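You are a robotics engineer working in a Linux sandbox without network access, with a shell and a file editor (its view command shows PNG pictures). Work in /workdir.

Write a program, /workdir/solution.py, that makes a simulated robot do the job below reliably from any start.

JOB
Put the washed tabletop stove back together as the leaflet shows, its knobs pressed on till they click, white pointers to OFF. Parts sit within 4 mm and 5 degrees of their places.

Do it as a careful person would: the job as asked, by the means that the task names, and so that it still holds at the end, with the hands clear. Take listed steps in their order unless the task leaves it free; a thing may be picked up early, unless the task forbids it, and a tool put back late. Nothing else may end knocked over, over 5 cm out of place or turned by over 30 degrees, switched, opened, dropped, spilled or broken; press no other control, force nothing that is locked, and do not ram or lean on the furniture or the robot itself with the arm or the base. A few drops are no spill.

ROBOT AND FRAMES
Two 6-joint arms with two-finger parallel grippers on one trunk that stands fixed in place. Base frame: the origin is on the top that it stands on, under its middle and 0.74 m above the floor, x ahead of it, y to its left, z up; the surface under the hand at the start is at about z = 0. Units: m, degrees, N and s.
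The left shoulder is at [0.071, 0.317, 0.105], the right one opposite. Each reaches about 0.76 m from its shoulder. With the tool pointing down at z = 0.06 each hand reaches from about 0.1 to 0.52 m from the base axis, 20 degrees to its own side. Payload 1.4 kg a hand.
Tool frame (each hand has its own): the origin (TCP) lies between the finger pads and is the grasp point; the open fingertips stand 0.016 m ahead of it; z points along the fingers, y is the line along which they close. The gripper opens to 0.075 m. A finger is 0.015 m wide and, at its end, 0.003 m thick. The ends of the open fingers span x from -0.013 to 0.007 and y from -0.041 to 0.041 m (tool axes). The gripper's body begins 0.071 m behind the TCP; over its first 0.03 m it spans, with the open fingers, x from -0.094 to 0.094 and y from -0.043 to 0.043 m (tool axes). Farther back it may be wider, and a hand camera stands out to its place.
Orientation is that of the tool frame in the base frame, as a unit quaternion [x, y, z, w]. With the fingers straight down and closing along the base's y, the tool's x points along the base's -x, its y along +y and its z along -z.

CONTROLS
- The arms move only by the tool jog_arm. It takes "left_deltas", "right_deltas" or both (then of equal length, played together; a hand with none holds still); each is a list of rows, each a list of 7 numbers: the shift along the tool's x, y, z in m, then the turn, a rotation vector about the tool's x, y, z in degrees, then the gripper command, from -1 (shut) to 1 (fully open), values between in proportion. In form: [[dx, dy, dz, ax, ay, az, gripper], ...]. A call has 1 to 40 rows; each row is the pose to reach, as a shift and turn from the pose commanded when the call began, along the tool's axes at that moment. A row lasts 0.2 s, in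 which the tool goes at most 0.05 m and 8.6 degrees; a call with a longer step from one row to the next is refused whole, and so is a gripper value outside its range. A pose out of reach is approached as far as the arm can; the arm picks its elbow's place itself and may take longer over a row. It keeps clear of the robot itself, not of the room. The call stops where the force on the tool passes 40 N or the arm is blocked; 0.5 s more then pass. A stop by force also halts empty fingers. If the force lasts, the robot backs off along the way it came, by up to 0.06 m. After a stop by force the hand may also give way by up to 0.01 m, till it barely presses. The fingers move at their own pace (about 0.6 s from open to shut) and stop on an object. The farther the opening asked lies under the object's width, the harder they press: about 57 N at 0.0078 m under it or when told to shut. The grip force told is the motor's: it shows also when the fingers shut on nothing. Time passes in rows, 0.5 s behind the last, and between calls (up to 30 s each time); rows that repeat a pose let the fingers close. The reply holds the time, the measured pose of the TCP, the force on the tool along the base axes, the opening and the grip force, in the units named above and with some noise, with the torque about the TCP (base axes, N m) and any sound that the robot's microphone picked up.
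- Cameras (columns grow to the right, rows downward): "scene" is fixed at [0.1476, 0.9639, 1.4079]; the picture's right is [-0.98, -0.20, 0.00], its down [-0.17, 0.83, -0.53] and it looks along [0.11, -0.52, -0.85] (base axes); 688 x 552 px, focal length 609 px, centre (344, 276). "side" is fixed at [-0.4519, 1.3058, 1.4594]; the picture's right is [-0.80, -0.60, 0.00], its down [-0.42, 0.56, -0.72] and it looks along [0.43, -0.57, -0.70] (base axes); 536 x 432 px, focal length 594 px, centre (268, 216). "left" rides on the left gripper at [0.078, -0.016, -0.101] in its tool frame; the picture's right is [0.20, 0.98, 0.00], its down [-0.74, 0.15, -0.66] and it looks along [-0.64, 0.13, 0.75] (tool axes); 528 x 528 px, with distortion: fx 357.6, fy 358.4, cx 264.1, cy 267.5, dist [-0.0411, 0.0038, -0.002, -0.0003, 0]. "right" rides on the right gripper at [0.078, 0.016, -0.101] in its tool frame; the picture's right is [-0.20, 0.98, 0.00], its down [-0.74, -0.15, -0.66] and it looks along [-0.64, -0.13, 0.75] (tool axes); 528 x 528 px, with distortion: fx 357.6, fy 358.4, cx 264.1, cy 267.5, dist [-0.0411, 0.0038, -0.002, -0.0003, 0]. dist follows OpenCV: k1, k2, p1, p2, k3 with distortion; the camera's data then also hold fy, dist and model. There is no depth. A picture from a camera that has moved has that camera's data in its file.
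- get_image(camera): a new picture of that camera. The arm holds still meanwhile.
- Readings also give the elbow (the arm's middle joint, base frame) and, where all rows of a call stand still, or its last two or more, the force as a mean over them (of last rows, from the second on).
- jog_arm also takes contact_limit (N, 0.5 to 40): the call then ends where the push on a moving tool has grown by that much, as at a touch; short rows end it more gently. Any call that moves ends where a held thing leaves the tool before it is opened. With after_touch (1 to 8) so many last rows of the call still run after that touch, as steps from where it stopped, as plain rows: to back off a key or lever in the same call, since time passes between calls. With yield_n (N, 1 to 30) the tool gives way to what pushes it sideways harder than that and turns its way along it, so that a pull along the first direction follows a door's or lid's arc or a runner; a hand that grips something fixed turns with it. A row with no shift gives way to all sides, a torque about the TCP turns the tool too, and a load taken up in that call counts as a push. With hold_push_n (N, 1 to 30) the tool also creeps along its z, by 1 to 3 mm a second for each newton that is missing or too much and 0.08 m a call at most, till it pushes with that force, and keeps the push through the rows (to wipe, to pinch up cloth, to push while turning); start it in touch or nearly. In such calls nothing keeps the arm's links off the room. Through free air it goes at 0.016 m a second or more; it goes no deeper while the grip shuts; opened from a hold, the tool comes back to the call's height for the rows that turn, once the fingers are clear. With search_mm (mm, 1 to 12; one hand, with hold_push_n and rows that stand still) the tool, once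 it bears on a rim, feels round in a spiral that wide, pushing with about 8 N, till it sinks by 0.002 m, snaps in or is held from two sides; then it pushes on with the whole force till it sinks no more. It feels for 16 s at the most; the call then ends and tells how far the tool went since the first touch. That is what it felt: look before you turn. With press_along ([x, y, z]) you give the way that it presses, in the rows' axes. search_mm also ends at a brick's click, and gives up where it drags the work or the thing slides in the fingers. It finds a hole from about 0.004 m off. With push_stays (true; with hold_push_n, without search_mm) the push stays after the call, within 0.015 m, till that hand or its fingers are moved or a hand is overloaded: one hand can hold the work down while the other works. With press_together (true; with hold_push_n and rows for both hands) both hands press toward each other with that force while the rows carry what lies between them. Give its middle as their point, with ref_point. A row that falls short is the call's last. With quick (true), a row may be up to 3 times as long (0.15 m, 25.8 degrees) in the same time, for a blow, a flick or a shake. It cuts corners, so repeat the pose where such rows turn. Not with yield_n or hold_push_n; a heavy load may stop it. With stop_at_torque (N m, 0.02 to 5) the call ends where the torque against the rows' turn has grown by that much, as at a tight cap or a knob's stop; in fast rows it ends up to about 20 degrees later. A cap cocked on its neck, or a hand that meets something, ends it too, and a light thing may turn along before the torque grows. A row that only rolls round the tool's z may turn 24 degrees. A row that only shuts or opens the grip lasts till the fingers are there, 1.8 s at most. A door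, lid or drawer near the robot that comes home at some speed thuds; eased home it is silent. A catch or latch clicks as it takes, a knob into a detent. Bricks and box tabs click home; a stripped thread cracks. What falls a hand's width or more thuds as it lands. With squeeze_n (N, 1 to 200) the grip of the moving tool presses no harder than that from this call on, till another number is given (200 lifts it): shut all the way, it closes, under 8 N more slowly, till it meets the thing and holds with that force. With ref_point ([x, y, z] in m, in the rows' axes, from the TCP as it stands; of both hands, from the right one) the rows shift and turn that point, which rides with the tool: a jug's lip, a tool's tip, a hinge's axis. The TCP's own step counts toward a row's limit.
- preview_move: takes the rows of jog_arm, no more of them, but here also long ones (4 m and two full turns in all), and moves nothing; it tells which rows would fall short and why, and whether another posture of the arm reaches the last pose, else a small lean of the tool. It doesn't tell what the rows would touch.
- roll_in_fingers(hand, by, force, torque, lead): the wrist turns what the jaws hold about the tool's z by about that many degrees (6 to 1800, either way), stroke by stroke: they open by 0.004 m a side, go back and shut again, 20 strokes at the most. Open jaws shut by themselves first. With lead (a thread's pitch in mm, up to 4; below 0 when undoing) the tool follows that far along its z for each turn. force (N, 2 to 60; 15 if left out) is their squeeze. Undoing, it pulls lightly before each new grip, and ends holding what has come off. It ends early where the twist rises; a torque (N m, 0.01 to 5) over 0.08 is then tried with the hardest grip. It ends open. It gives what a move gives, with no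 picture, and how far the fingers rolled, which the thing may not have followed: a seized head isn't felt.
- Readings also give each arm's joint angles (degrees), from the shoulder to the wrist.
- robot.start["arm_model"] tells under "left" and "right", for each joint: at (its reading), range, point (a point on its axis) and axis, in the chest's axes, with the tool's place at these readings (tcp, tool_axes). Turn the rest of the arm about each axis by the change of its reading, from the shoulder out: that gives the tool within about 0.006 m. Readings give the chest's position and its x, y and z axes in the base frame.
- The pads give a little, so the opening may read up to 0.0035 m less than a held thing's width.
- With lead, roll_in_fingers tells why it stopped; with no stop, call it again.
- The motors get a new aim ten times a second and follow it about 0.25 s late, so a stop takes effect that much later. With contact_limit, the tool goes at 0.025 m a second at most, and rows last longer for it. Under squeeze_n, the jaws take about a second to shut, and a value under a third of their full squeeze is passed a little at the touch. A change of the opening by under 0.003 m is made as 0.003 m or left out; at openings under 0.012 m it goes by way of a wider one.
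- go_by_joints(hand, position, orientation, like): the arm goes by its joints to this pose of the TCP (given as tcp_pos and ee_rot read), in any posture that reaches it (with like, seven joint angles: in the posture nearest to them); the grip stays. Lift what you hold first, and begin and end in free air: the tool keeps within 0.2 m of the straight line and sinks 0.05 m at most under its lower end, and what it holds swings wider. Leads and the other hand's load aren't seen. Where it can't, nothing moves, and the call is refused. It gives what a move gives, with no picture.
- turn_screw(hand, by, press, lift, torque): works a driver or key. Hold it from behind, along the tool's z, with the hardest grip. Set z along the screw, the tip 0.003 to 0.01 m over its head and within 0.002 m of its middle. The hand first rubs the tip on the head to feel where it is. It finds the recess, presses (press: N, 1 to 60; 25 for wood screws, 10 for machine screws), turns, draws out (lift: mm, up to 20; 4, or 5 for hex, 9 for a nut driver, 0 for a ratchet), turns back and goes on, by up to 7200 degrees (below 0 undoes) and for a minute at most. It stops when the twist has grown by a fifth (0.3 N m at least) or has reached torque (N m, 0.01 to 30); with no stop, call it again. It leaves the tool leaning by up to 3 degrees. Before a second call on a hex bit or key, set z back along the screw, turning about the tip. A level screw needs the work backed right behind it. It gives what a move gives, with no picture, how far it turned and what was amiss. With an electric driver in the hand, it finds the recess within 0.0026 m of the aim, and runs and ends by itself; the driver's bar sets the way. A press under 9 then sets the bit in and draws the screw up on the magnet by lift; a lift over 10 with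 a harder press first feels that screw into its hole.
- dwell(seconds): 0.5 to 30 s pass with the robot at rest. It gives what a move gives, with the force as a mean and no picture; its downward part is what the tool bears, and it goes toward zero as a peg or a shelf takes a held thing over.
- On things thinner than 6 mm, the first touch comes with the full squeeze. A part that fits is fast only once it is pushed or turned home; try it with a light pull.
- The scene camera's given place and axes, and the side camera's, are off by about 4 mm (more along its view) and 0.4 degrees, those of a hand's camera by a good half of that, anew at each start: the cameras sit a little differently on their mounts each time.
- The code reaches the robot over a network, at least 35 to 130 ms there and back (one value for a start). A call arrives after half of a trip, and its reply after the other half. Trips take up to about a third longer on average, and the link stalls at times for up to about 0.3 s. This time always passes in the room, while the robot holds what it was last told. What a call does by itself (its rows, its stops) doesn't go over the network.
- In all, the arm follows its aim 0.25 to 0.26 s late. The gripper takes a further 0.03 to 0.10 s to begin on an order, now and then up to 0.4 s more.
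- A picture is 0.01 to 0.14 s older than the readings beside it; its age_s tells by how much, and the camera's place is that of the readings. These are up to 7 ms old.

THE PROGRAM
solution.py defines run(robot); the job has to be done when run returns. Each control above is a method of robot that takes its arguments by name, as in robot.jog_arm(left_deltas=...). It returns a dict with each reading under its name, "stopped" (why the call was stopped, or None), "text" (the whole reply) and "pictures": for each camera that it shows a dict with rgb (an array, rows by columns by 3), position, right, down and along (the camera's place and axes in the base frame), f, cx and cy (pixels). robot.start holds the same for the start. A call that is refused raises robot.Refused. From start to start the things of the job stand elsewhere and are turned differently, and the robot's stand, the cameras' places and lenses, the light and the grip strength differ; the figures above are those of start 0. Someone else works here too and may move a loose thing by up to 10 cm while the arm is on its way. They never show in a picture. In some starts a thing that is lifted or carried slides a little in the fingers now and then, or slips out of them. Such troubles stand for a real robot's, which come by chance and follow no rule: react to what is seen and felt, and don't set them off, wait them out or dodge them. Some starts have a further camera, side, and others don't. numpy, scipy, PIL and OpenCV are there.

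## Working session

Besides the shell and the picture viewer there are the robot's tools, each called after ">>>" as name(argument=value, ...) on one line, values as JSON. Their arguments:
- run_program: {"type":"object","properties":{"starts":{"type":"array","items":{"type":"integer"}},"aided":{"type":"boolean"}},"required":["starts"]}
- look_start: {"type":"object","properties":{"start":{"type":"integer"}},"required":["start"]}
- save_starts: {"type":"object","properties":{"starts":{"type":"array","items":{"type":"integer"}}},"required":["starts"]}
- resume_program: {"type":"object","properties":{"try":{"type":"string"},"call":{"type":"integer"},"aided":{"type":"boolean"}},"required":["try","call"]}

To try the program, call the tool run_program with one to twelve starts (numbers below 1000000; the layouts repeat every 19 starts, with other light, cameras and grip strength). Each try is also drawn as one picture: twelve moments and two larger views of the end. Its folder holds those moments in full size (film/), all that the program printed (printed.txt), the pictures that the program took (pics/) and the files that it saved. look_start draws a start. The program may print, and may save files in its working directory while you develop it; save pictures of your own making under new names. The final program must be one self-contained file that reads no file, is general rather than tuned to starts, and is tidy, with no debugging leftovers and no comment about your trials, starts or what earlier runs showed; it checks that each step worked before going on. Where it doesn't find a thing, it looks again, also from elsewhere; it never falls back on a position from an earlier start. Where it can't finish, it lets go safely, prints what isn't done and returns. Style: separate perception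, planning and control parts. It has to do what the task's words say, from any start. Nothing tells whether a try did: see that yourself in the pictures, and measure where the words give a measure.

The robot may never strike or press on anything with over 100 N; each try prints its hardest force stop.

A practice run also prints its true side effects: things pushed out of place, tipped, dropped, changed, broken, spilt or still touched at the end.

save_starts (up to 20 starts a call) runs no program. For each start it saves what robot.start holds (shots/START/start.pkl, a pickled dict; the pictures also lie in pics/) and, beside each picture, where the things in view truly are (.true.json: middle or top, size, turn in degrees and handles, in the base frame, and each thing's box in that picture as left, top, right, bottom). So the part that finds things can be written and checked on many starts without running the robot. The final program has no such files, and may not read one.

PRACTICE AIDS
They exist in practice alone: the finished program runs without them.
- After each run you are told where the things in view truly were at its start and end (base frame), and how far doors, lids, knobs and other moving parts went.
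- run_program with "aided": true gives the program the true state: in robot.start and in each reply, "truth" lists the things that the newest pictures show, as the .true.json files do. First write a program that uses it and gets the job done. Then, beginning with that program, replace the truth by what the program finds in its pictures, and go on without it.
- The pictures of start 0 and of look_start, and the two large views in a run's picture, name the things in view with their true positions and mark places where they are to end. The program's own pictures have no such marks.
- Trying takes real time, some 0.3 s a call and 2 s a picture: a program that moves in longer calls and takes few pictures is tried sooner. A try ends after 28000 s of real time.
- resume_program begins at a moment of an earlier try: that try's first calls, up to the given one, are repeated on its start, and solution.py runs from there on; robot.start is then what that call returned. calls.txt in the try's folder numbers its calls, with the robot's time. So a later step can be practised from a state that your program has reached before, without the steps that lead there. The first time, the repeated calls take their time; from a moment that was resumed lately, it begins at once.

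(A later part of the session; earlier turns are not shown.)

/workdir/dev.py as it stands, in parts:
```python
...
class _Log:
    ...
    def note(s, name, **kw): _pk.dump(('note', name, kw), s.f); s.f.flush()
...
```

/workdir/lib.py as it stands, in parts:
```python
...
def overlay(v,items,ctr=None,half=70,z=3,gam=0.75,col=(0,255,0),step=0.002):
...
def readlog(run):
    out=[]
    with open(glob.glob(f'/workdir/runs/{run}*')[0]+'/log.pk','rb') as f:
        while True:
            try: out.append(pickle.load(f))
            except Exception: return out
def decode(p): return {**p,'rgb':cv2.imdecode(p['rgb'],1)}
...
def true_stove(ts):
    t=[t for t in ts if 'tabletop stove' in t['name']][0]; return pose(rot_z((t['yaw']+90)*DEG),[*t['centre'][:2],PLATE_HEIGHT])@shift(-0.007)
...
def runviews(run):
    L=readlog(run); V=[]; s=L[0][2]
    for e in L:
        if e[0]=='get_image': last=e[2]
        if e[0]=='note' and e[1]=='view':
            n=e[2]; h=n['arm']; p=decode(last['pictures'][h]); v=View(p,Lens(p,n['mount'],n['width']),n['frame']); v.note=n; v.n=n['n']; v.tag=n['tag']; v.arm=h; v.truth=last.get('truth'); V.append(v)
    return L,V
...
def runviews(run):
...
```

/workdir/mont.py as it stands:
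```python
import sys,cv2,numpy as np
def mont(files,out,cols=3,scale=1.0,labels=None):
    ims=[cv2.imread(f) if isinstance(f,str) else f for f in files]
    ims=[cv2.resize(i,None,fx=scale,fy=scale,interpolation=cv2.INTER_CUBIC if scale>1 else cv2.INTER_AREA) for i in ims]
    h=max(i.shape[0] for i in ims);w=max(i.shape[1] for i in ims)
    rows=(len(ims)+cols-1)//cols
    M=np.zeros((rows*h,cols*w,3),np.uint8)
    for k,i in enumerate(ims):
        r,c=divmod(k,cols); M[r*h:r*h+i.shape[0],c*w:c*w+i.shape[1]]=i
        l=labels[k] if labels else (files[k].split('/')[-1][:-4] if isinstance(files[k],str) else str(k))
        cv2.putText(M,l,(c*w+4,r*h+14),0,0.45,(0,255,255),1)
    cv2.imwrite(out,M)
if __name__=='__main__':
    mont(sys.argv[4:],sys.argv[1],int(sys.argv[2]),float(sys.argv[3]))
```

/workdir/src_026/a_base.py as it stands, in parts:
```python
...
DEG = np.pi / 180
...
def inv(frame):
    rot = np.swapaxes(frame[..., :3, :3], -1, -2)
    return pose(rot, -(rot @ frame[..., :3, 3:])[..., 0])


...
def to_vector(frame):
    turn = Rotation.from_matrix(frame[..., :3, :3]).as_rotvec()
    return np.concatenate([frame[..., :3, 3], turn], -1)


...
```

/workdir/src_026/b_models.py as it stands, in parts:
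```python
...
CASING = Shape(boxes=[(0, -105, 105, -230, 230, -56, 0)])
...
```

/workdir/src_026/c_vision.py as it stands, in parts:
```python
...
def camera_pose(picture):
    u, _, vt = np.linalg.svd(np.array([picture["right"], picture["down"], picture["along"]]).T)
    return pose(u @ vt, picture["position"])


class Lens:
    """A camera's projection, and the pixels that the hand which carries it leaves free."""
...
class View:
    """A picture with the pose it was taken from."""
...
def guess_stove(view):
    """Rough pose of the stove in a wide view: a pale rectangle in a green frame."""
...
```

```bash
cd /workdir; sed -n '8,58p' runs/027_start312/dev.txt | cut -c1-200; echo; sed -n '8,44p' runs/027_start307/dev.txt | cut -c1-200; cat gv.py; cat lib.py
```

```text
122    both 0.73 [-0.   0.6  0.3 -0.2  0.2  0.3] [-2.9 -2.6 -0.  45.4 49. ]
124    brush [ 3.3  3.3 -6.  41.  42. ] [ 6.2  8.7 -6.2 41.2 41.1] [0.0, -0.03, -0.08]
125    brush [-3.3 -3.3 -6.  39.5 42. ] [ 0.8  2.1 -5.3 34.1 35.7] [0.03, -0.03, 0.07]
126    brush [ 3.3  3.3 -6.  38.  42. ] [ 4.3  3.7 -6.7 37.1 38.1] [0.07, -0.04, -0.04]
127    brush [-3.3 -3.3 -6.  36.5 42. ] [-2.  -1.2 -3.4 37.7 38.9] [0.04, 0.06, 0.03]
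128    brush [ 3.3  3.3 -6.  35.  42. ] [ 3.4  3.6 -5.6 37.7 42.4] [0.03, -0.01, -0.04]
129    brush [-3.3 -3.3 -6.  33.5 42. ] [-1.4 -1.  -5.7 33.7 40.2] [0.04, 0.04, 0.06]
130    brush [ 3.3  3.3 -6.  32.  42. ] [ 4.   3.8 -5.6 33.8 42.2] [0.07, -0.01, 0.0]
131    brush [-3.3 -3.3 -6.  30.5 42. ] [-4.2 -4.3 -6.3 29.6 41.5] [-0.01, 0.03, 0.08]
132    brush [ 3.3  3.3 -6.  29.  42. ] [ 1.3  2.2 -6.  28.  41. ] [0.01, 0.03, -0.04]
133    brush [-3.3 -3.3 -6.  27.5 42. ] [-4.2 -3.  -5.9 26.7 42.1] [-0.01, -0.02, 0.04]
134    brush [ 3.3  3.3 -6.  26.  42. ] [ 3.3  2.8 -5.6 25.1 41.1] [-0.01, 0.07, -0.06]
135    brush [-3.3 -3.3 -6.  24.5 42. ] [-1.4 -1.1 -5.5 24.1 41.5] [0.04, 0.02, 0.0]
136    brush [ 3.3  3.3 -6.  23.  42. ] [ 3.7  3.8 -5.8 22.6 41.5] [0.03, 0.01, 0.0]
137    brush [-3.3 -3.3 -6.  21.5 42. ] [-4.2 -3.1 -5.2 22.3 42.5] [0.02, 0.02, 0.02]
138    brush [ 3.3  3.3 -6.  20.  42. ] [ 2.3  2.2 -6.9 18.3 41.5] [0.02, 0.03, -0.06]
139    brush [-3.3 -3.3 -6.  18.5 42. ] [-3.5 -2.2 -6.1 18.3 41.5] [-0.03, 0.04, 0.01]
140    brush [ 3.3  3.3 -6.  17.  42. ] [ 4.4  4.3 -6.6 15.8 42. ] [0.04, 0.01, -0.01]
146    both 0.73 [ 1.2 -1.5 -0.5  0.1 -0.6  0.1] [ 2.6  3.8 -4.6 10.  36.7]
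147    brush [ 0.   3.3  4.5 10.  38. ] [ 0.4  4.6  5.1  9.1 36.9] [0.02, -0.04, 0.01]
148    brush [ 0.  -3.3  4.5 10.  36.5] [ 0.1 -3.7  5.1  9.3 36.9] [-0.01, 0.05, 0.03]
149    brush [ 0.   3.3  4.5 10.  35. ] [-0.5  4.   5.7  8.1 34.8] [0.01, -0.04, -0.08]
150    brush [ 0.  -3.3  4.5 10.  33.5] [ 1.6 -1.6  6.2 11.4 34.4] [-0.02, -0.03, 0.09]
151    brush [ 0.   3.3  4.5 10.  32. ] [ 0.2  2.1  4.9 11.  33.9] [-0.02, -0.05, -0.02]
152    brush [ 0.  -3.3  4.5 10.  30.5] [ 0.5 -1.3  5.9 11.9 31.4] [-0.06, 0.03, 0.08]
153    brush [ 0.   3.3  4.5 10.  29. ] [-1.1  2.1  5.9 13.6 29.2] [-0.07, -0.05, -0.06]
154    brush [ 0.  -3.3  4.5 10.  27.5] [ 0.6 -2.5  7.2 16.1 29. ] [-0.03, 0.02, 0.07]
155    brush [ 0.   3.3  4.5 10.  26. ] [ 0.1  0.9  5.7 13.  29.2] [-0.17, -0.05, -0.1]
156    brush [ 0.  -3.3  4.5 10.  24.5] [ 0.6 -1.6  7.1 17.  28.7] [-0.14, 0.05, 0.07]
157    brush [ 0.   3.3  4.5 10.  23.7] [-0.2  1.3  5.7 15.3 27.8] [-0.2, -0.03, -0.1]
158    brush [ 0.  -3.3  4.5 10.  22.8] [ 2.6 -2.4  7.5 20.  27. ] [-0.12, 0.02, 0.13]
159    brush [ 0.   3.3  4.5 10.  22. ] [-0.1  0.8  5.3 16.  27.4] [-0.41, 0.04, -0.17]
160    brush [ 0.  -3.3  4.5 10.  22.4] [ 1.5 -2.2  7.1 20.1 26.5] [-0.13, 0.03, 0.04]
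161    brush [ 0.   3.3  4.5 10.  21.5] [-1.1  1.8  5.3 17.4 26.4] [-0.27, -0.04, -0.09]
162    brush [ 0.  -3.3  4.5 10.  21.4] [ 1.3 -2.5  7.1 21.2 26. ] [-0.17, 0.08, 0.05]
163    brush [ 0.   3.3  4.5 10.  21. ] [-2.2  1.9  5.  15.9 27.1] [-0.25, 0.0, -0.13]
164    brush [ 0.  -3.3  4.5 10.  22.1] [ 1.4 -3.2  6.6 21.  26.4] [-0.14, 0.0, 0.1]
165    brush [ 0.   3.3  4.5 10.  21.4] [-0.3  3.3  5.1 16.3 26.9] [-0.33, 0.02, -0.14]
166    brush [ 0.  -3.3  4.5 10.  21.9] [ 1.1 -1.1  7.2 19.3 26.5] [-0.11, 0.0, 0.07]
167    brush [ 0.   3.3  4.5 10.  21.5] [-1.3  3.4  5.1 16.  26.6] [-0.25, 0.0, -0.08]
168    brush [ 0.  -3.3  4.5 10.  21.6] [ 1.9 -1.6  7.2 21.  25.4] [-0.15, 0.02, 0.09]
169    brush [ 0.   3.3  4.5 10.  20.4] [-0.5  1.8  4.7 17.2 26.2] [-0.28, -0.01, -0.14]
170    brush [ 0.  -3.3  4.5 10.  21.2] [ 1.6 -3.4  6.5 21.  25.8] [-0.15, 0.0, 0.14]
171    brush [ 0.   3.3  4.5 10.  20.8] [-0.5  1.3  4.5 16.1 26.7] [-0.31, 0.01, -0.1]
172    brush [ 0.  -3.3  4.5 10.  21.7] [ 0.9 -2.8  7.1 20.6 25.6] [-0.15, 0.01, 0.11]
173    brush [ 0.   3.3  4.5 10.  20.6] [-0.6  4.6  5.8 16.8 25.6] [-0.28, 0.02, -0.16]
174    brush [ 0.  -3.3  4.5 10.  20.6] [-0.6 -1.8  8.  20.7 25. ] [-0.11, 0.01, 0.09]
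175    brush [ 0.   3.3  4.5 10.  20. ] [-0.6  1.8  5.8 16.8 25.6] [-0.25, 0.03, -0.14]
176    brush [ 0.  -3.3  4.5 10.  20.6] [-0.1 -2.4  7.9 21.9 25.1] [-0.17, -0.02, 0.11]
177    brush [ 0.   3.3  4.5 10.  20.1] [-0.3  4.8  6.6 16.4 25.3] [-0.21, -0.03, -0.13]
178    brush [ 0.  -3.3  4.5 10.  20.3] [ 1.9 -3.1  8.8 21.5 24.1] [-0.16, 0.0, 0.16]

 94    both 0.67 [ 0.9 -0.3 -0.9 -0.2 -0.4  0.2] [-1.5 -2.9 -1.6 44.  47.2]
 96    brush [ 3.3  3.3 -6.  41.  42. ] [ 7.   9.5 -5.3 40.3 40.9] [0.01, 0.01, -0.07]
 97    brush [-3.3 -3.3 -6.  39.5 42. ] [-1.8  2.4 -4.2 36.  37.5] [0.01, 0.06, 0.02]
 98    brush [ 3.3  3.3 -6.  38.  42. ] [ 1.5  3.3 -7.1 37.4 41.3] [0.0, 0.01, -0.03]
 99    brush [-3.3 -3.3 -6.  36.5 42. ] [-1.5 -1.8 -6.6 34.7 40.4] [0.0, 0.05, 0.0]
100    brush [ 3.3  3.3 -6.  35.  42. ] [ 2.   2.6 -6.8 36.1 42.4] [0.03, 0.03, 0.03]
101    brush [-3.3 -3.3 -6.  33.5 42. ] [-3.4 -1.7 -5.2 31.2 40.3] [0.03, 0.04, 0.02]
102    brush [ 3.3  3.3 -6.  32.  42. ] [ 2.9  3.6 -5.3 32.7 41.9] [-0.03, 0.02, 0.0]
103    brush [-3.3 -3.3 -6.  30.5 42. ] [-3.2 -2.8 -5.9 31.5 42.9] [0.02, 0.03, 0.02]
104    brush [ 3.3  3.3 -6.  29.  42. ] [ 4.4  3.1 -6.6 27.4 40. ] [0.04, -0.03, -0.01]
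105    brush [-3.3 -3.3 -6.  27.5 42. ] [-1.8 -3.3 -5.8 27.8 41.6] [0.03, -0.01, 0.08]
106    brush [ 3.3  3.3 -6.  26.  42. ] [ 3.5  2.  -6.6 24.5 40. ] [0.03, -0.02, -0.03]
107    brush [-3.3 -3.3 -6.  24.5 42. ] [-1.9 -2.3 -5.1 24.9 40.5] [0.02, 0.02, -0.05]
108    brush [ 3.3  3.3 -6.  23.  42. ] [-0.   2.1 -5.7 21.9 40.6] [0.02, -0.03, 0.11]
109    brush [-3.3 -3.3 -6.  21.5 42. ] [-1.  -3.1 -5.5 22.5 41.1] [0.02, 0.06, -0.03]
110    brush [ 3.3  3.3 -6.  20.  42. ] [ 1.4  2.7 -7.1 19.5 40.7] [0.05, 0.03, 0.01]
111    brush [-3.3 -3.3 -6.  18.5 42. ] [-1.4 -1.6 -5.3 18.2 40.9] [-0.02, 0.06, -0.05]
112    brush [ 3.3  3.3 -6.  17.  42. ] [ 1.1  2.8 -7.  14.4 41. ] [0.03, -0.02, 0.07]
118    both 0.66 [ 0.  -1.1 -1.5  0.3  0.3  0.1] [-0.1  1.6 -4.7  6.  33.6]
119    brush [ 0.   3.3  4.5 10.  38. ] [-0.6  2.8  1.2  8.  40.6] [0.17, -0.02, 0.05]
120    brush [ 0.  -3.3  4.5 10.  36.5] [-0.9 -4.3  0.5  8.3 37.6] [-0.1, 0.0, 0.01]
121    brush [ 0.   3.3  4.5 10.  35. ] [ 0.   0.1  0.1  7.2 37.5] [-0.13, -0.01, -0.09]
122    brush [ 0.  -3.3  4.5 10.  33.5] [-1.  -5.4  0.8  8.9 33.7] [-0.11, 0.03, -0.06]
123    brush [ 0.   3.3  4.5 10.  32. ] [-0.2  3.   0.4  9.2 32.5] [-0.09, -0.06, 0.01]
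124    brush [ 0.  -3.3  4.5 10.  30.5] [-0.7 -2.8  0.9 10.2 31.4] [-0.07, -0.06, 0.09]
125    brush [ 0.   3.3  4.5 10.  29. ] [ 0.4  3.4 -0.5  8.6 28.2] [-0.05, -0.08, -0.03]
126    brush [ 0.  -3.3  4.5 10.  27.5] [-0.6 -4.   1.2  9.6 26.9] [-0.14, 0.0, 0.02]
127    brush [ 0.   3.3  4.5 10.  26. ] [-0.   4.5  0.3  9.7 25.9] [-0.08, -0.06, 0.01]
128    brush [ 0.  -3.3  4.5 10.  24.5] [-0.9 -3.2  1.3 10.  23.7] [-0.09, 0.0, 0.04]
129    brush [ 0.   3.3  4.5 10.  23. ] [ 0.1  3.   0.4 10.  23.5] [-0.01, -0.07, 0.04]
130    brush [ 0.  -3.3  4.5 10.  21.5] [ 0.1 -0.8  0.9  9.6 21.7] [-0.18, 0.05, 0.12]
131    brush [ 0.   3.3  4.5 10.  20. ] [ 0.3  1.4  0.1  9.3 20.4] [-0.12, -0.06, -0.05]
132    brush [ 0.  -3.3  4.5 10.  18.5] [ 1.  -0.6  0.3  8.9 18.7] [-0.18, 0.01, 0.1]
133    brush [ 0.   3.3  4.5 10.  17. ] [ 0.3  1.2  0.1  9.7 17.1] [-0.06, 0.01, -0.05]
134    brush [ 0.  -3.3  4.5 10.  15.5] [ 0.3 -0.5  1.5 10.1 15.9] [-0.15, 0.03, 0.15]
141    both 0.64 [-0.9  0.5 -0.9 -0.5  0.6  0.1] [-0.6  0.6  1.3 -2.  -2.2]
154    guard 0.58 [-13.2   1.6  -1.4   0.3   9.3   0.1]
from lib import *
def gviews(run,ns,z=0.8,cols=3):
    L,V=runviews(run); ims=[]
    for n in ns:
        k=[i for i,v in enumerate(V) if v.n<=n][-1]
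        nxt=V[k+1]; g=[t for t in believed(nxt) if t.kind is GUARD][0]
        for v in V[k-2:k+1]:
            g_=g.frame
            im=overlay(v,[(CLIP,v.note['stove']@p,(0,0,255)) for s,p in FITTINGS if s is CLIP],z=z,step=0.003)
            cv2.putText(im,f'{run[-3:]}:{v.n} {v.arm}',(20,14),0,0.45,(0,255,255),1); ims.append(im)
    mont(ims,'v/a.png',cols)
if __name__=='__main__': gviews(sys.argv[1],map(int,sys.argv[2:]))
import glob,sys,os,pickle,json,time
for _f in sorted(glob.glob('/workdir/src/[a-z]_*.py')): exec(compile(open(_f).read(),_f,'exec'))
from mont import mont
np.set_printoptions(precision=2,suppress=True,linewidth=180)
def bgr(a): return np.ascontiguousarray(a[...,::-1]).astype('u1')
def overlay(v,items,ctr=None,half=70,z=3,gam=0.75,col=(0,255,0),step=0.002):
    if ctr is None: x0=y0=0; size=tuple(int(k*z) for k in v.lens.size)
    else: x0,y0=(np.round(v.project(np.array(ctr)))-half).astype(int); size=(int(2*half*z),)*2
    A=np.array([[z,0,-(x0-0.5)*z-0.5],[0,z,-(y0-0.5)*z-0.5]],float)
    im=cv2.warpAffine(bgr((v.rgb/255.)**gam*255),A,size,flags=cv2.INTER_CUBIC)
    for it in items:
        P,_=visible_edges(v,it[0],it[1],step)
        for p in v.project(P)@A[:,:2].T+A[:,2]: cv2.circle(im,tuple(np.round(p).astype(int)),1 if z>1.5 else 0,it[2] if len(it)>2 else col,-1)
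    return im
def read_pose(d,h): return pose(Rotation.from_quat(d[h+'_ee_rot']).as_matrix(),d[h+'_tcp_pos'])
def oldlog(run):
    L=pickle.load(open(f'/workdir/runs/{run}/log.pkl','rb')); out=[]
    mounts={h:inv(read_pose(L[0],h))@camera_pose(L[0]['pics'][h]) for h in SIDE}
    for d in L:
        if 'left_tcp_pos' in d: last=d
        if d['kind']=='pic' and d['cam'] in SIDE:
            h=d['cam']; out.append((h,inverse(SIDE[h],read_pose(last,h)),d['pics'][h],last[h+'_gripper_width']))
    return L[0],mounts,out
def readlog(run):
    out=[]
    with open(glob.glob(f'/workdir/runs/{run}*')[0]+'/log.pk','rb') as f:
        while True:
            try: out.append(pickle.load(f))
            except Exception: return out
def decode(p): return {**p,'rgb':cv2.imdecode(p['rgb'],1)}
def truth_things(ts):
    out=[]
    for t in ts:
        for k in KINDS:
            if k.name in t['name']:
                yaw=(t['yaw']+(90 if k in(KNOB,GUARD) else 0))*DEG; th=Thing(k,pose(rot_z(yaw),np.array(t['centre'])-UP*k.height/2)); th.tilt=t['tilt']; out.append(th)
    return out
def shot(i):
    s=pickle.load(open(f'/workdir/shots/{i}/start.pkl','rb')); ts={}
    for f in glob.glob(f'/workdir/shots/{i}/pics/*.true.json'):
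        for t in json.load(open(f))['things']: ts[t['name'],tuple(t['centre'])]=t
    return s,list(ts.values())
def true_stove(ts):
    t=[t for t in ts if 'tabletop stove' in t['name']][0]; return pose(rot_z((t['yaw']+90)*DEG),[*t['centre'][:2],PLATE_HEIGHT])@shift(-0.007)
def dataset(run):
    L=readlog(run); cal=[e[2] for e in L if e[0]=='note' and e[1]=='cal'][0]; V=[]; ts={}
    for e in L:
        if e[0]=='get_image' or e[0]=='start':
            for t in e[2].get('truth',[]): ts[t['name'],tuple(t['centre'])]=t
        if e[0]=='get_image': last=e[2]
        if e[0]=='note' and e[1]=='view':
            n=e[2]; h=n['arm']; p=decode(last['pictures'][h]); m=ArmModel(SIDE[h],cal['mounts'][h],cal['errors'][h])
            v=View(p,Lens(p,m.mount,n['width']),n['frame']); v.tag=n['tag']; v.arm=h; V.append(v)
    ts=list(ts.values()); fix=cal['stove']@inv(true_stove(ts)); th=truth_things(ts)
    for t in th: t.frame=(fix if run.startswith('008') else shift(*(cal['stove']-true_stove(ts))[:3,3]))@t.frame
    return cal,V,th
RUNS=['008_start3']+[f'009_start{i}' for i in (39,40,42,43,47,53)]
def runviews(run):
    L=readlog(run); V=[]; s=L[0][2]
    for e in L:
        if e[0]=='get_image': last=e[2]
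        if e[0]=='note' and e[1]=='view':
            n=e[2]; h=n['arm']; p=decode(last['pictures'][h]); v=View(p,Lens(p,n['mount'],n['width']),n['frame']); v.note=n; v.n=n['n']; v.tag=n['tag']; v.arm=h; v.truth=last.get('truth'); V.append(v)
    return L,V
KN={k.name:k for k in KINDS}
def believed(v): return [Thing(KN[k],f,seat=s) for k,f,s in v.note['things']]
def showviews(spec,z=0.75,cols=4,out='v/a.png'):
    ims=[]
    for run,ns in spec:
        L,V=runviews(run)
        for n in ns:
            v=min(V,key=lambda v:abs(v.n-n)); im=overlay(v,[(t.kind.shape,t.frame) for t in believed(v)],z=z,step=0.004)
            cv2.putText(im,f'{run[-2:]}:{v.n} {v.tag}',(20,14),0,0.45,(0,255,255),1); ims.append(im)
    mont(ims,out,cols)
def model_from(V,h):
    """arm errors refitted from logged (q, tool) pairs"""
    from scipy.optimize import least_squares
    vs=[v for v in V if v.arm==h][-12:]; q=np.array([v.q for v in vs]); T=np.array([v.note['tool'] for v in vs])
    def f(e):
        g=to_vector(inv(ArmModel(SIDE[h],vs[0].note['mount'],e).tool(q))@T); return np.r_[(g/([0.0005]*3+[0.002]*3)).ravel(),(e-ArmModel.USUAL)/ArmModel.SPREAD]
    return ArmModel(SIDE[h],vs[0].note['mount'],least_squares(f,ArmModel.USUAL,x_scale=ArmModel.SPREAD).x)
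_rv=runviews
def runviews(run):
    L,V=_rv(run); last=L[0][2]; Q={}; n=0
    for e in L:
        if e[0] not in('note','start','refused'):
            n+=1
            if 'left_tcp_pos' in e[2]: last=e[2]
            Q[n]=last
    for v in V: v.reply=Q[v.n]; v.q=posture_of(v.reply,v.arm)
    return L,V
def mkview(t):
    l=Lens.__new__(Lens); l.__dict__=t[1]; return View({'rgb':t[0]},l,t[2])

def scatter(panels,path='v/a.png',size=480):
    ims=[]
    for x,y,c,title in panels:
        im=np.full((size,size,3),255,np.uint8); x,y=np.array(x,float),np.array(y,float)
        lo=np.floor(np.array([x.min(),y.min()])/10)*10; hi=np.ceil(np.array([x.max(),y.max()])/10)*10
        f=lambda a,b:(int(30+(a-lo[0])/(hi[0]-lo[0])*(size-40)),int(size-20-(b-lo[1])/(hi[1]-lo[1])*(size-40)))
        st=10 if (hi-lo).max()<=120 else 20
        for g in np.arange(lo[0],hi[0]+1,st): cv2.line(im,f(g,lo[1]),f(g,hi[1]),(225,)*3); cv2.putText(im,'%d'%g,(f(g,0)[0]-8,size-6),0,0.3,(0,0,0))
        for g in np.arange(lo[1],hi[1]+1,st): cv2.line(im,f(lo[0],g),f(hi[0],g),(225,)*3); cv2.putText(im,'%d'%g,(2,f(0,g)[1]+3),0,0.3,(0,0,0))
        for a,b,k in zip(x,y,c): cv2.circle(im,f(a,b),2,[(255,0,0),(0,160,0),(0,0,255),(0,160,200),(200,0,200)][int(k)%5],-1)
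        cv2.putText(im,title,(40,12),0,0.4,(0,0,0)); ims.append(im)
    cv2.imwrite(path,np.hstack(ims))
```

```bash
cd /workdir; grep -n "guard\|GUARD\|CLIP\|TRIM" src/a_base.py src/b_models.py src/c_vision.py src/d_parts.py src/e_motion.py | cut -c1-190
```

```text
src/b_models.py:78:    """How far the joints give under the guard's weight, when its centre is at a point of the tool frame."""
src/b_models.py:137:BURNER_PITCH, BURNER_X, STEM_X, CLIP_X = 0.1456, 0.018, -0.0783, 0.0936
src/b_models.py:142:CLIP = Shape(boxes=[(0, -5.8, -2.1, -14.3, 11.5, 0, 24.8), (0, 2.1, 5.8, -14.3, 11.5, 0, 24.8),
src/b_models.py:147:            + [(CLIP, shift(CLIP_X, 0.19)), (CLIP, pose(rot_z(np.pi), (CLIP_X, -0.19, 0)))])
src/b_models.py:148:CLIP_VIEW = np.array([CLIP_X - 0.01, 0.18, 0.05])    # a camera aimed here sees the left clip and the guard's end
src/b_models.py:235:GUARD_BOXES = [(0, -1, 1, -200, 200, 0, 67), (0, -4, 4, -200, 200, 67, 75)]
src/b_models.py:236:GUARD = Kind("wind guard", "guard", Shape(boxes=GUARD_BOXES), 0.2, 0.075, 2, [shift(CLIP_X)], 0.025)
src/b_models.py:237:TRIM = Shape(boxes=GUARD_BOXES[1:])
src/b_models.py:242:STEPS = [[BOWL], RINGS, COVERS, [SUPPORT], [GUARD], [KNOB]]
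src/d_parts.py:274:    if seen.kind is GUARD:
src/d_parts.py:275:        ends = np.array([[0, y, GUARD.height / 2] for y in (-0.19, 0.19)])
src/d_parts.py:306:    """Turns of the guard about the point of its trim at y = pivot.
src/d_parts.py:310:    lever, centre = GUARD.radius + abs(pivot), shift(0, pivot, GUARD.height)
src/d_parts.py:313:    return centre @ pose(rot_z(across / lever) @ rot_x(up / lever) @ rot_y(roll / GUARD.height)) @ inv(centre)
src/d_parts.py:333:def sight_guard(views, shape, frame, searches, covers):
src/d_parts.py:334:    """The guard as several views show a shape of it, after trying each set of moves in turn."""
src/d_parts.py:341:    spread = [0.002, 0.002, 0.0005, 0.002, 0.002, 0.01] if shape is TRIM else [0.002] * 3 + [0.01, 0.03, 0.01]
src/d_parts.py:342:    seen, _ = adjust(measure, frame, frame @ shift(z=GUARD.height), spread, (2.5, 1.5, 1.2, 1))
src/d_parts.py:343:    return Thing(GUARD, seen, confirmed(measure(seen, 1.1), 1.1))
src/d_parts.py:346:def standing_guard(views, frame, covers):
src/d_parts.py:347:    """The guard in its holders, where its plate mirrors the board and only the trim can be made out."""
src/d_parts.py:348:    line = [swings(end, 0.012, 0) for end in (GUARD.radius, -GUARD.radius)]
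src/d_parts.py:349:    return sight_guard(views, TRIM, frame, 2 * (line + [slides(0.06)]), covers)
src/d_parts.py:352:def guard_on_stove(views, frame, covers):
src/d_parts.py:353:    """The guard as it was let go: either end may be in its clip, on it or beside it."""
src/d_parts.py:354:    line = [swings(end, 0.015, 0.03, 0.003) for end in (GUARD.radius, -GUARD.radius)]
src/d_parts.py:355:    return sight_guard(views, GUARD.shape, frame, 2 * (line + [slides(0.015)]), covers)
src/d_parts.py:358:def guard_in_hand(views, frame, grip, end, covers):
src/d_parts.py:359:    """The guard held at y = grip, where it may have sagged or turned, as views of its end at y = end show it."""
src/d_parts.py:363:        seen = sight_guard(views, GUARD.shape, frame, searches, covers)
src/d_parts.py:396:    if GUARD in (a.kind, b.kind):
src/d_parts.py:423:def find_guard(views, level):
src/d_parts.py:424:    """Rough pose of the guard standing on a level: a long grey bar at the height of its trim."""
src/d_parts.py:427:    points = np.stack([x, y, 0 * x + level + GUARD.height - 0.002], -1)
```

```bash
cd /workdir; sed -n 265,445p src/d_parts.py; sed -n 128,160p src/b_models.py; python3 gv.py 027_start312 146 211
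```

```text
        for frame in slides[:6]:
            slid = track(view, kind, frame, spread, [], 8)
            seen = slid if slid.score > seen.score + 0.05 else seen
    return seen


def rests_at(seen, target):
    """Whether a part that has been seen lies at a pose, as far as a picture can tell."""
    off = inv(target) @ seen.frame
    if seen.kind is GUARD:
        ends = np.array([[0, y, GUARD.height / 2] for y in (-0.19, 0.19)])
        return seen.score > 0.45 and (abs(apply(off, ends) - ends) < [0.005, 0.006, 0.013]).all()
    turned = abs(yaw_of(off)) > 4.5 * DEG and seen.kind.turns
    return (seen.score > 0.45 and norm(off[:2, 3]) < 0.0045 and abs(off[2, 3]) < HOME
            and tilt_of(off) < 4.5 * DEG and not turned)


def sight_seat(view, kind, seat, covers):
    """A seat's pose as a view shows what the part goes onto there; None if that isn't there."""
    shape, place = kind.guide
    middle = (seat @ place)[:3, 3]
    covers = [body for body in covers if body[0] is not shape or norm(body[1][:3, 3] - middle) > 0.02]

    def measure(frame, width):
        return match_edges(view, *visible_edges(view, shape, frame @ place, 0.0015, covers), width)

    seen, _ = adjust(measure, seat, seat, [0.002, 0.002, 0.0008] + [0.002] * 3, (5, 3, 2, 1.2, 1, 1))
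    return seen if confirmed(measure(seen, 1.1), 1.1) > 0.35 else None


def edge_directions(view):
    """A map of the picture's edges: twice their direction as a phase, their clearness as a size up to 1."""
    if view.directions is None:
        down, across = np.gradient(cv2.GaussianBlur(view.rgb, (0, 0), 1), axis=(0, 1))
        slope = across + 1j * down
        field = (slope ** 2).sum(2) / ((abs(slope) ** 2).sum(2) + 15)
        view.directions = cv2.GaussianBlur(field.real, (0, 0), 1) + 1j * cv2.GaussianBlur(field.imag, (0, 0), 1)
    return view.directions


def swings(pivot, across, up, roll=0.0):
    """Turns of the guard about the point of its trim at y = pivot.

    They take its farther end up to so far across and up or down, and its lower edge up to roll aside.
    """
    lever, centre = GUARD.radius + abs(pivot), shift(0, pivot, GUARD.height)
    across, up, roll = (grid.ravel() for grid in np.meshgrid(
        *(np.linspace(-reach, reach, 2 * round(reach / 0.0015) + 1) for reach in (across, up, roll))))
    return centre @ pose(rot_z(across / lever) @ rot_x(up / lever) @ rot_y(roll / GUARD.height)) @ inv(centre)


def slides(reach):
    """Shifts of a long thing along its length."""
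    return pose(pos=np.outer(np.arange(-reach, reach, 0.001), [0, 1, 0]))


def best_move(views, shape, frame, moves, covers):
    """The pose after that one of the moves which lays the most of a shape's edges on edges in the pictures."""
    trials, scores = frame @ moves, 0
    for view in views:
        points, normals = visible_edges(view, shape, frame, 0.003, covers)
        local = view.local(apply(trials @ inv(frame), points))
        found = view.lens.lookup(edge_directions(view), view.lens.pixels(local))
        along = (found * (normals @ [1, -1j]) ** 2).real
        scores = scores + ((along - 0.35) * view.lens.shows(local)) @ np.maximum(norm(points - view.eye), 0.2) ** -2
    return trials[np.argmax(scores)]


def sight_guard(views, shape, frame, searches, covers):
    """The guard as several views show a shape of it, after trying each set of moves in turn."""
    def measure(trial, width):
        return np.vstack([match_edges(view, *visible_edges(view, shape, trial, 0.003, covers), width)
                          for view in views])

    for moves in searches:
        frame = best_move(views, shape, frame, moves, covers)
    spread = [0.002, 0.002, 0.0005, 0.002, 0.002, 0.01] if shape is TRIM else [0.002] * 3 + [0.01, 0.03, 0.01]
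    seen, _ = adjust(measure, frame, frame @ shift(z=GUARD.height), spread, (2.5, 1.5, 1.2, 1))
    return Thing(GUARD, seen, confirmed(measure(seen, 1.1), 1.1))


def standing_guard(views, frame, covers):
    """The guard in its holders, where its plate mirrors the board and only the trim can be made out."""
    line = [swings(end, 0.012, 0) for end in (GUARD.radius, -GUARD.radius)]
    return sight_guard(views, TRIM, frame, 2 * (line + [slides(0.06)]), covers)


def guard_on_stove(views, frame, covers):
    """The guard as it was let go: either end may be in its clip, on it or beside it."""
    line = [swings(end, 0.015, 0.03, 0.003) for end in (GUARD.radius, -GUARD.radius)]
    return sight_guard(views, GUARD.shape, frame, 2 * (line + [slides(0.015)]), covers)


def guard_in_hand(views, frame, grip, end, covers):
    """The guard held at y = grip, where it may have sagged or turned, as views of its end at y = end show it."""
    for reach in (0.036, 0.12):
        searches = [swings(grip, 0.009, reach, 0.003), slides(0.03), swings(end, 0.004, 0.012),
                    swings(grip, 0.004, 0.006, 0.006), slides(0.01)]
        seen = sight_guard(views, GUARD.shape, frame, searches, covers)
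        if seen.score > 0.45:
            break
    return seen


def print_match(views, frame, blur):
    """How well views agree on what is printed on the leaflet, if it stands at a pose."""
    z, y = np.mgrid[0.04:0.25:0.003, -0.15:0.15:0.003]
    points = apply(frame @ LEAFLET_LEAN, np.stack([0 * y, y, z], -1))
    total = power = count = np.zeros(y.shape)
    for view in views:
        shown = view.shows(points).astype(np.float32)
        patch = view.sample(hues(view)["dark"], view.project(points)) * shown
        fine, coarse = (cv2.GaussianBlur(patch, (0, 0), size) / (cv2.GaussianBlur(shown, (0, 0), size) + 1e-4)
                        for size in (blur, 2 * blur + 2))
        detail = (fine - coarse) * shown
        total, power, count = total + detail, power + detail ** 2, count + shown
    return (total ** 2 - power).sum() / ((power * (count - 1)).sum() + 1e-9)


def find_leaflet(views):
    """The leaflet's pose from the stove, in views whose poses are taken from the stove."""
    frame = shift(0.19, 0, 0.003 - PLATE_HEIGHT)
    for blur, steps in ((2, np.arange(-6, 7)), (1, np.arange(-3, 4) / 2), (0.5, np.arange(-2, 3) / 5)):
        for moves in (pose(pos=np.outer(steps, [0.01, 0, 0])), pose(rot_z(steps * 2.5 * DEG))):
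            frame = max(frame @ moves, key=functools.partial(print_match, views, blur=blur))
    if print_match(views, frame, 1) < 0.6:
        return NEAREST_LEAFLET
    return best_move(views, LEAFLET_FACE, frame @ LEAFLET_LEAN, slides(0.07), [(CASING, np.eye(4))])


def overlap(a, b):
    if GUARD in (a.kind, b.kind):
        return a.kind is b.kind
    return norm(a.middle - b.middle) < 0.8 * (a.kind.radius + b.kind.radius)


def merit(thing):
    """How much a sighting counts against others of the same place."""
    return thing.score - max(thing.range - 0.25, 0) + 3 * thing.kind.radius + 0.25 * thing.kind.is_wide


def mistakable(view, thing, other):
    """Whether a part seen in a view may really be the other one, nearer or farther along the line of sight."""
    similar = thing.kind.family == other.kind.family or (thing.kind.is_wide and other.kind.is_wide)
    return similar and norm(np.cross(unit(thing.middle - view.eye), other.middle - view.eye)) < 0.4 * other.kind.radius


def find_parts(view, level, covers):
    """All round parts that a view shows at about a level."""
    fits = [identify(view, family, place, covers) for family in LOOKS
            for place in seeds(view, family, level, covers)]
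    found = []
    for thing in sorted(filter(None, fits), key=merit, reverse=True):
        if not any(overlap(thing, other) for other in found):
            found.append(thing)
    return found


def find_guard(views, level):
    """Rough pose of the guard standing on a level: a long grey bar at the height of its trim."""
    cell = 0.002
    x, y = np.meshgrid(np.arange(0, 0.75, cell), np.arange(-0.9, 0.9, cell), indexing="ij")
    points = np.stack([x, y, 0 * x + level + GUARD.height - 0.002], -1)
    total, count = 0, 0
    for view in views:
        shown = (view.shows(points) & (norm(points - view.eye) < 0.5)).astype(np.float32)
        patch = view.sample(hues(view)["cool"] + 0.5 * hues(view)["dark"], view.project(points))
        ridge = np.clip(cv2.morphologyEx(patch, cv2.MORPH_TOPHAT, np.ones((9, 9))), 0, 0.4)
        total, count = total + ridge * shown, count + shown
    evidence = total / (count + 0.3)
    u, v = np.mgrid[-110:111, -110:111] * cell
    best = 0.05, None
    for yaw in np.arange(0, 180, 1.5) * DEG:
        across, along = abs(u * np.cos(yaw) + v * np.sin(yaw)), abs(v * np.cos(yaw) - u * np.sin(yaw))
        bar = (across < 0.004) & (along < 0.2)
        beside = (across < 0.014) & (along < 0.215) & ((across > 0.007) | (along > 0.203))
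        score = cv2.filter2D(evidence, -1, (bar / bar.sum() - beside / beside.sum()).astype(np.float32))
        index = np.unravel_index(score.argmax(), score.shape)
        if score[index] > best[0]:
            best = score[index], pose(rot_z(yaw), (x[index], y[index], level))
    return best[1]

def finger_points(opening, sign, across=2):
    """Points on the inner and outer face of one finger."""
    return np.array([[x, sign * (opening / 2 + y), z] for z, back, thickness in FINGER
                     for x in np.linspace(back, FINGER_FRONT, across) for y in (0, thickness)])


# The stove's frame: middle of its top plate, x to the back, z up.
PLATE_HEIGHT, PLATE_DEPTH, PLATE_WIDTH = 0.056, 0.2012, 0.452
BURNER_PITCH, BURNER_X, STEM_X, CLIP_X = 0.1456, 0.018, -0.0783, 0.0936
BURNERS = {"large": 1, "small": 0, "medium": -1}
POSTS = {size: Shape([(0, 18.5, 0, 12), (bore, bore + 1.75, 12, 22)])
         for size, bore in (("large", 13.95), ("small", 6.35), ("medium", 9.7))}
STEM = Shape([(0, 11, 0, 2.9), (0, 2.9, 2.9, 10.6)])
CLIP = Shape(boxes=[(0, -5.8, -2.1, -14.3, 11.5, 0, 24.8), (0, 2.1, 5.8, -14.3, 11.5, 0, 24.8),
                    (0, -5.8, 5.8, 11.5, 15.4, 0, 24.8)])
CASING = Shape(boxes=[(0, -105, 105, -230, 230, -56, 0)])
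FITTINGS = ([(POSTS[size], shift(BURNER_X, k * BURNER_PITCH)) for size, k in BURNERS.items()]
            + [(STEM, shift(STEM_X, k * BURNER_PITCH)) for k in BURNERS.values()]
            + [(CLIP, shift(CLIP_X, 0.19)), (CLIP, pose(rot_z(np.pi), (CLIP_X, -0.19, 0)))])
CLIP_VIEW = np.array([CLIP_X - 0.01, 0.18, 0.05])    # a camera aimed here sees the left clip and the guard's end


def oval(centre, width, height):
    angle = np.linspace(0, 2 * np.pi, 25)
    return np.c_[centre + width * np.cos(angle), height * np.sin(angle)]


# The words round each stem: their place beside it, and their strokes in mm as one reads them.
WORDS = {
    "HI": ((0.0, 0.0312), [[(-5.45, -4.85), (-5.45, 4.85)], [(0.97, -4.85), (0.97, 4.85)],
                           [(-5.45, 0), (0.97, 0)], [(5.45, -4.85), (5.45, 4.85)]]),
    "LO": ((0.0, -0.0311), [[(-7.3, -4.85), (-7.3, 4), (-1.45, 4)], oval(3.7, 3.7, 4.1)]),
```

View /workdir/v/a.png

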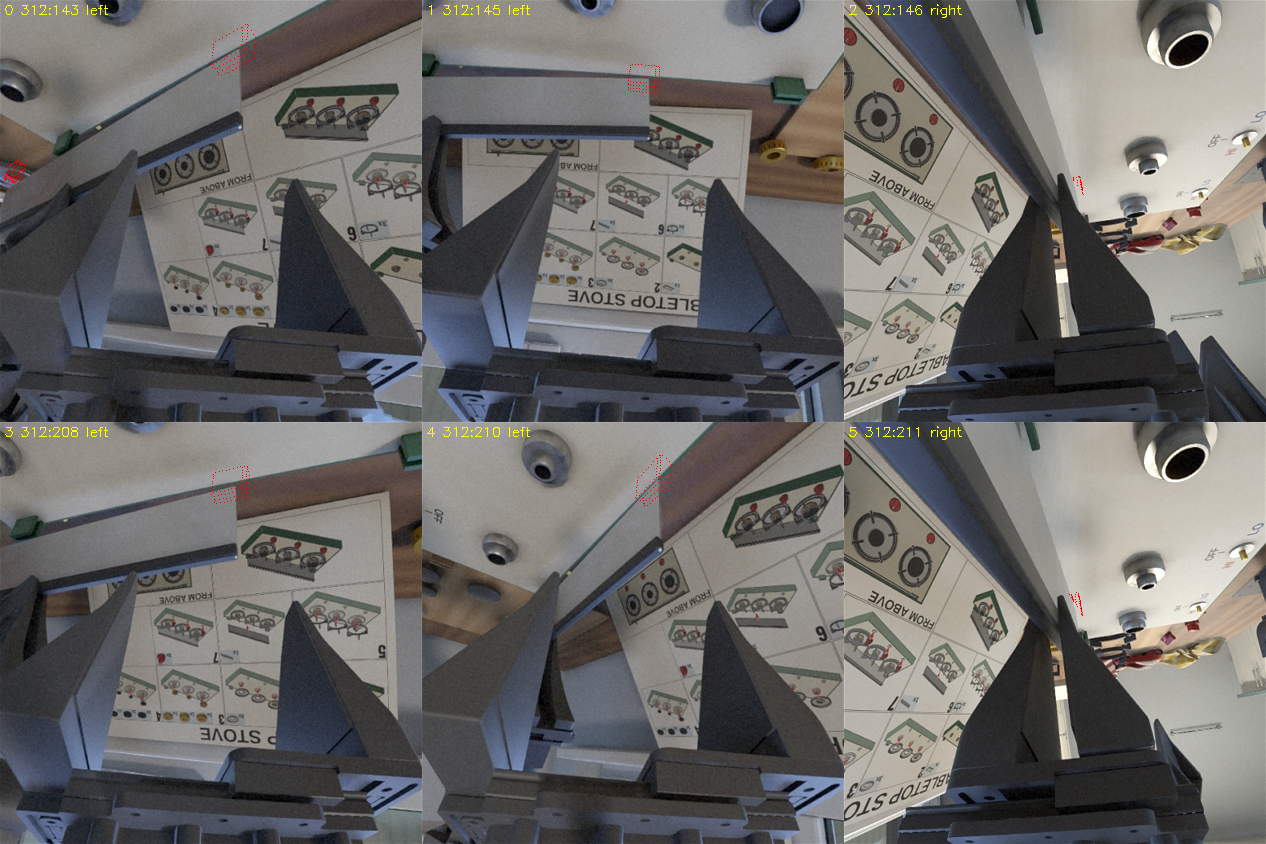

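```bash
cd /workdir; cat > t.py <<'E'
from lib import *
L,V=runviews('027_start312')
ts=L[0][2]['truth']; T=true_stove(ts)
for v in V[:34]:
    print(v.n,v.arm,v.tag,(to_vector(inv(T)@v.note['stove'])*([1e3]*3+[1/DEG]*3)).round(1))
L,V=runviews('026_start312')
for v in V[:3]+V[15:17]:
    print(v.n,v.arm,v.tag,(to_vector(inv(T)@v.note['stove'])*([1e3]*3+[1/DEG]*3)).round(1))
E
python3 t.py; grep -n "def guess_stove" -A48 src/c_vision.py; grep -n "def sight_stove" -B42 -A40 src/c_vision.py
```

```text
6 left calibrate [  2.  -85.9   0.    0.    0.    0. ]
8 left calibrate [  2.  -85.9   0.    0.    0.    0. ]
10 left calibrate [   2.8 -142.6    0.     0.     0.    -1.5]
12 left calibrate [   2.8 -142.6    0.     0.     0.    -1.5]
14 left calibrate [  -1.3 -149.2    0.     0.     0.    -2.6]
16 left calibrate [  -0.6 -146.6    0.     0.     0.    -1.5]
18 left calibrate [   0.4 -146.6    0.     0.     0.    -1.3]
20 left calibrate [   0.4 -146.6    0.     0.     0.    -1.3]
22 left calibrate [   0.4 -146.6    0.     0.     0.    -1.3]
24 left calibrate [   0.4 -146.6    0.     0.     0.    -1.3]
26 left calibrate [   2.1 -145.2    0.     0.     0.    -0.8]
28 left calibrate [   2.9 -144.9    0.     0.     0.    -0.5]
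30 left calibrate [   2.9 -145.     0.     0.     0.    -0.5]
32 left calibrate [   3.  -145.     0.     0.     0.    -0.4]
35 right calibrate [   3.  -145.     0.     0.     0.    -0.4]
37 right calibrate [   3.  -145.     0.     0.     0.    -0.4]
39 right calibrate [   3.  -145.     0.     0.     0.    -0.4]
41 right calibrate [   2.2 -146.4    0.     0.     0.    -0.5]
43 right calibrate [   2.2 -146.4    0.     0.     0.    -0.5]
45 right calibrate [   4.3 -145.1    0.     0.     0.    -0.1]
47 right calibrate [   5.8 -145.3    0.     0.     0.     0. ]
49 right calibrate [   5.9 -144.8    0.     0.     0.     0.1]
51 right calibrate [   5.9 -144.8    0.     0.     0.     0.1]
53 right calibrate [   5.9 -144.8    0.     0.     0.     0.1]
55 right calibrate [   5.9 -144.8    0.     0.     0.     0.1]
57 right calibrate [   5.8 -144.6    0.     0.     0.     0.1]
59 right calibrate [   5.8 -144.6    0.     0.     0.     0.1]
61 right calibrate [   5.8 -144.6    0.     0.     0.     0.1]
63 right calibrate [   5.3 -144.9    0.     0.     0.     0.1]
65 right calibrate [   5.3 -144.9    0.     0.     0.     0.1]
67 right sweep [   5.3 -144.9    0.     0.     0.     0.1]
69 right sweep [   5.3 -144.9    0.     0.     0.     0.1]
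71 right sweep [   5.3 -144.9    0.     0.     0.     0.1]
73 right sweep [   5.3 -144.9    0.     0.     0.     0.1]
6 left calibrate [  2.  -85.9   0.    0.    0.    0. ]
8 left calibrate [  2.  -85.9   0.    0.    0.    0. ]
10 left calibrate [   3.7 -141.6    0.     0.     0.    -1.6]
37 right calibrate [   3.2 -145.1    0.     0.     0.    -0.4]
39 right calibrate [   3.2 -145.1    0.     0.     0.    -0.4]
293:def guess_stove(view):
294-    """Rough pose of the stove in a wide view: a pale rectangle in a green frame."""
295-    cell, best = 0.003, (-np.inf, None)
296-    x, y = np.meshgrid(np.arange(-0.1, 0.75, cell), np.arange(-0.7, 0.7, cell), indexing="ij")
297-    points = np.stack([x, y, 0 * x + PLATE_HEIGHT], -1)
298-    colours = np.log(view.sample(view.rgb, view.project(points)) + 8)
299-    pale = colours[..., 1:].mean(2)
300-    green = np.clip(colours[..., 1] - np.maximum(colours[..., 0], colours[..., 2] - 0.1), 0, 0.25)
301-    u, v = np.meshgrid(np.arange(-60, 61) * cell, np.arange(-95, 96) * cell, indexing="ij")
302-    for yaw in np.arange(-24, 25, 2) * DEG:
303-        depth, across = u * np.cos(yaw) + v * np.sin(yaw), v * np.cos(yaw) - u * np.sin(yaw)
304-        beyond = np.maximum(abs(depth) - PLATE_DEPTH / 2, abs(across) - PLATE_WIDTH / 2)
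305-        inner, outer = (-0.03 < beyond) & (beyond < 0), (0 < beyond) & (beyond < 0.018)
306-        contrast = (inner / inner.sum() - outer / outer.sum()).astype(np.float32)
307-        score = cv2.filter2D(pale, -1, contrast) - 5 * cv2.filter2D(green, -1, contrast)
308-        index = np.unravel_index(score.argmax(), score.shape)
309-        if score[index] > best[0]:
310-            best = score[index], pose(rot_z(yaw), points[index])
311-    return best[1]
312-
313-
314-def fingertip(view, expected):
315-    """The pixel of a fingertip's end if it stands out against a bright ground, else NaN."""
316-    u, v = np.round(expected).astype(int) - 24
317-    patch = view.rgb[v:v + 48, u:u + 48].mean(2)
318-    low, high = np.percentile(patch, 3), np.percentile(patch, 70)
319-    darkness = np.clip((high - patch) / max(high - low, 1), 0, 1)
320-    _, labels = cv2.connectedComponents((darkness > 0.55).astype(np.uint8))
321-    finger = (labels == np.bincount(labels[-1], minlength=2)[1:].argmax() + 1) & (labels > 0)
322-    top = (finger.sum(1) >= 2).argmax()
323-    if high < 1.8 * low + 10 or not 4 <= top < 40 or finger[top + 4].sum() > 16:
324-        return np.full(2, np.nan)
325-    column = np.nonzero(finger[top:top + 4])[1].mean()
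326-    cut = darkness[top - 3:top + 4, max(0, round(column) - 1):round(column) + 2].mean(1)
327-    return np.array([u + column, v + top + 3.5 - (cut / max(cut[-1], 0.1)).clip(0, 1).sum()])
328-
329-
330-class Calibration:
331-    """Both arms' errors and the stove's pose, fitted to all sightings of stove and fingertips."""
332-    WORKING_POSES = pose(tool_rotation(0, np.array([0, 0.4])), [[0.25, 0, -0.03], [0.45, 0, 0]])
333-
334-    def __init__(self, mounts, stove):
335-        self.arms = {name: ArmModel(SIDE[name], mount) for name, mount in mounts.items()}
336-        self.stove = self.guess = stove
337-        self.sightings = {name: [] for name in mounts}
338-        self.tips = {name: [] for name in mounts}
339-        self.lenses = {}
340-
341-    def add_fingertips(self, name, view):
216-    return np.vstack(found)
217-
218-
219-def match_plate_rim(view, stove, width, others):
220-    """Measurement rows for the line where the white plate meets the green casing."""
221-    corners = np.array([[1, 1, 0], [-1, 1, 0], [-1, -1, 0], [1, -1, 0], [1, 1, 0]])
222-    corners = corners * [PLATE_DEPTH / 2, PLATE_WIDTH / 2, 0]
223-    share = np.linspace(0.03, 0.97, 45)[:, None]
224-    points = apply(stove, np.vstack([a + share * (b - a) for a, b in zip(corners, corners[1:])]))
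225-    tangents = np.repeat(unit(np.diff(corners, axis=0)), len(share), 0) @ stove[:3, :3].T
226-    keep = view.shows(points, 6) & view.unhidden(points, others)
227-    if not keep.any():
228-        return np.zeros((0, 8))
229-    points, outwards = points[keep], -view.normals(points[keep], tangents[keep])
230-    colours, steps = profiles(view, points, outwards, np.ceil(2 * width) + 5)
231-    inside, outside = np.log(colours[:, 2:-14] + 3), np.log(colours[:, 10:-6] + 3)
232-    greener = (outside - inside) @ [-1, 1, 0]
233-    drop = (colours[:, 6:-10] - colours[:, 10:-6])[..., 0]
234-    plausible = (np.ptp(inside, axis=2) < 0.45) * np.clip(0.5 + 4 * greener, 0, 1)
235-    rough, heights = best_peak(drop * plausible, steps[8:-8], 2 * width)
236-    near = abs(steps[8:-8] - rough[:, None]) < 1.6
237-    offsets, _ = best_peak(np.where(near, drop, 0), steps[8:-8], 100)
238-    return np.c_[points, view.slopes(points, outwards), offsets, heights > 15]
239-
240-
241-def search_stove(view, stove, reach):
242-    """The stove's pose shifted to where most of its words match."""
243-    cells, votes = int(reach / 0.001), 0
244-    for word, place in LETTERING:
245-        likeness = np.clip(word_likeness(view, stove, word, place, cells, 0.001) - 0.5, 0, 1)
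246-        votes = votes + cv2.GaussianBlur(cv2.dilate(likeness, np.ones((13, 13))), (0, 0), 3)
247-    i, j = np.unravel_index(votes.argmax(), votes.shape)
248-    return stove @ shift((cells - i) * 0.001, (cells - j) * 0.001)
249-
250-
251-def legible_words(view, stove, others):
252-    places = apply(stove, [place for _, place in LETTERING])
253-    rays = places - view.eye
254-    clear = view.shows(places, 20) & view.unhidden(places, others)
255-    return (clear & (-rays[:, 2] / norm(rays) ** 2 > 1.2)).sum()
256-
257-
258:def sight_stove(view, stove, doubt, others=()):
259-    """The stove's pose as a view shows it, the information on it, and the count of words seen.
260-
261-    doubt is how far, in metres, the camera may be from where it is believed to be. The count
262-    is zero if too many of the words that should be legible weren't found.
263-    """
264-    def measure(frame, width):
265-        carry = frame @ inv(stove)
266-        covers = [(shape, carry @ place) for shape, place in others] + fittings(frame)
267-        found = [match_words(view, frame, width, covers)]
268-        counts.append(len(found[0]) // 2)
269-        if width < 9:
270-            found.append(match_plate_rim(view, frame, width, covers))
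271-        for shape, place in fittings(frame) if width < 2.5 else ():
272-            if view.shows(place[:3, 3], 0):
273-                edges = visible_edges(view, shape, place, 0.003, covers)
274-                found.append(match_edges(view, *edges, width) * ([1] * 7 + [0.4]))
275-        return np.vstack(found)
276-
277-    counts, results = [], []
278-    if doubt > 0.004:
279-        start = search_stove(view, stove, 3 * doubt)
280-        searches = [(start, (8, 7, 4, 2, 1.2, 1)), (start, (18, 12, 12, 7, 4, 2, 1.2, 1))]
281-        searches += [(start @ pose(rot_z(turn * DEG)), (10, 10, 7, 4, 2, 1.2, 1)) for turn in (-5, 5)]
282-    else:
283-        searches = [(stove, (4, 2, 1.2, 1))]
284-    for start, widths in searches:
285-        frame, information = adjust(measure, stove, view.frame, [doubt] * 3 + [4 * doubt] * 3, widths, start)
286-        missing = legible_words(view, frame, others) - counts[-1]
287-        results.append((frame, information, counts[-1] if missing <= counts[-1] // 4 else 0))
288-        if missing <= 0 and counts[-1] >= 5:
289-            break
290-    return max(results, key=lambda result: result[2])
291-
292-
293-def guess_stove(view):
294-    """Rough pose of the stove in a wide view: a pale rectangle in a green frame."""
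295-    cell, best = 0.003, (-np.inf, None)
296-    x, y = np.meshgrid(np.arange(-0.1, 0.75, cell), np.arange(-0.7, 0.7, cell), indexing="ij")
297-    points = np.stack([x, y, 0 * x + PLATE_HEIGHT], -1)
298-    colours = np.log(view.sample(view.rgb, view.project(points)) + 8)
```

```bash
cd /workdir; cat > t.py <<'E'
from lib import *
L=readlog('027_start312'); s=L[0][2]; print(list(s['pictures']))
p=decode(s['pictures']['scene']); v=View(p,Lens(p),camera_pose(p)); g=guess_stove(v)
im=overlay(v,[(CASING,g,(0,0,255)),(CASING,true_stove(s['truth']))],z=1.4,gam=1)
cv2.imwrite('v/a.png',im)
E
python3 t.py; ls shots | wc -l; ls shots | tr '\n' ' '; ls runs | wc -l; df -h /workdir | tail -1
```

```text
['scene', 'right', 'left', 'side']
19
0 1 10 11 12 13 14 15 16 17 18 2 3 4 5 6 7 8 9 123
/dev/vda        252G   12G   70G  15% /
```

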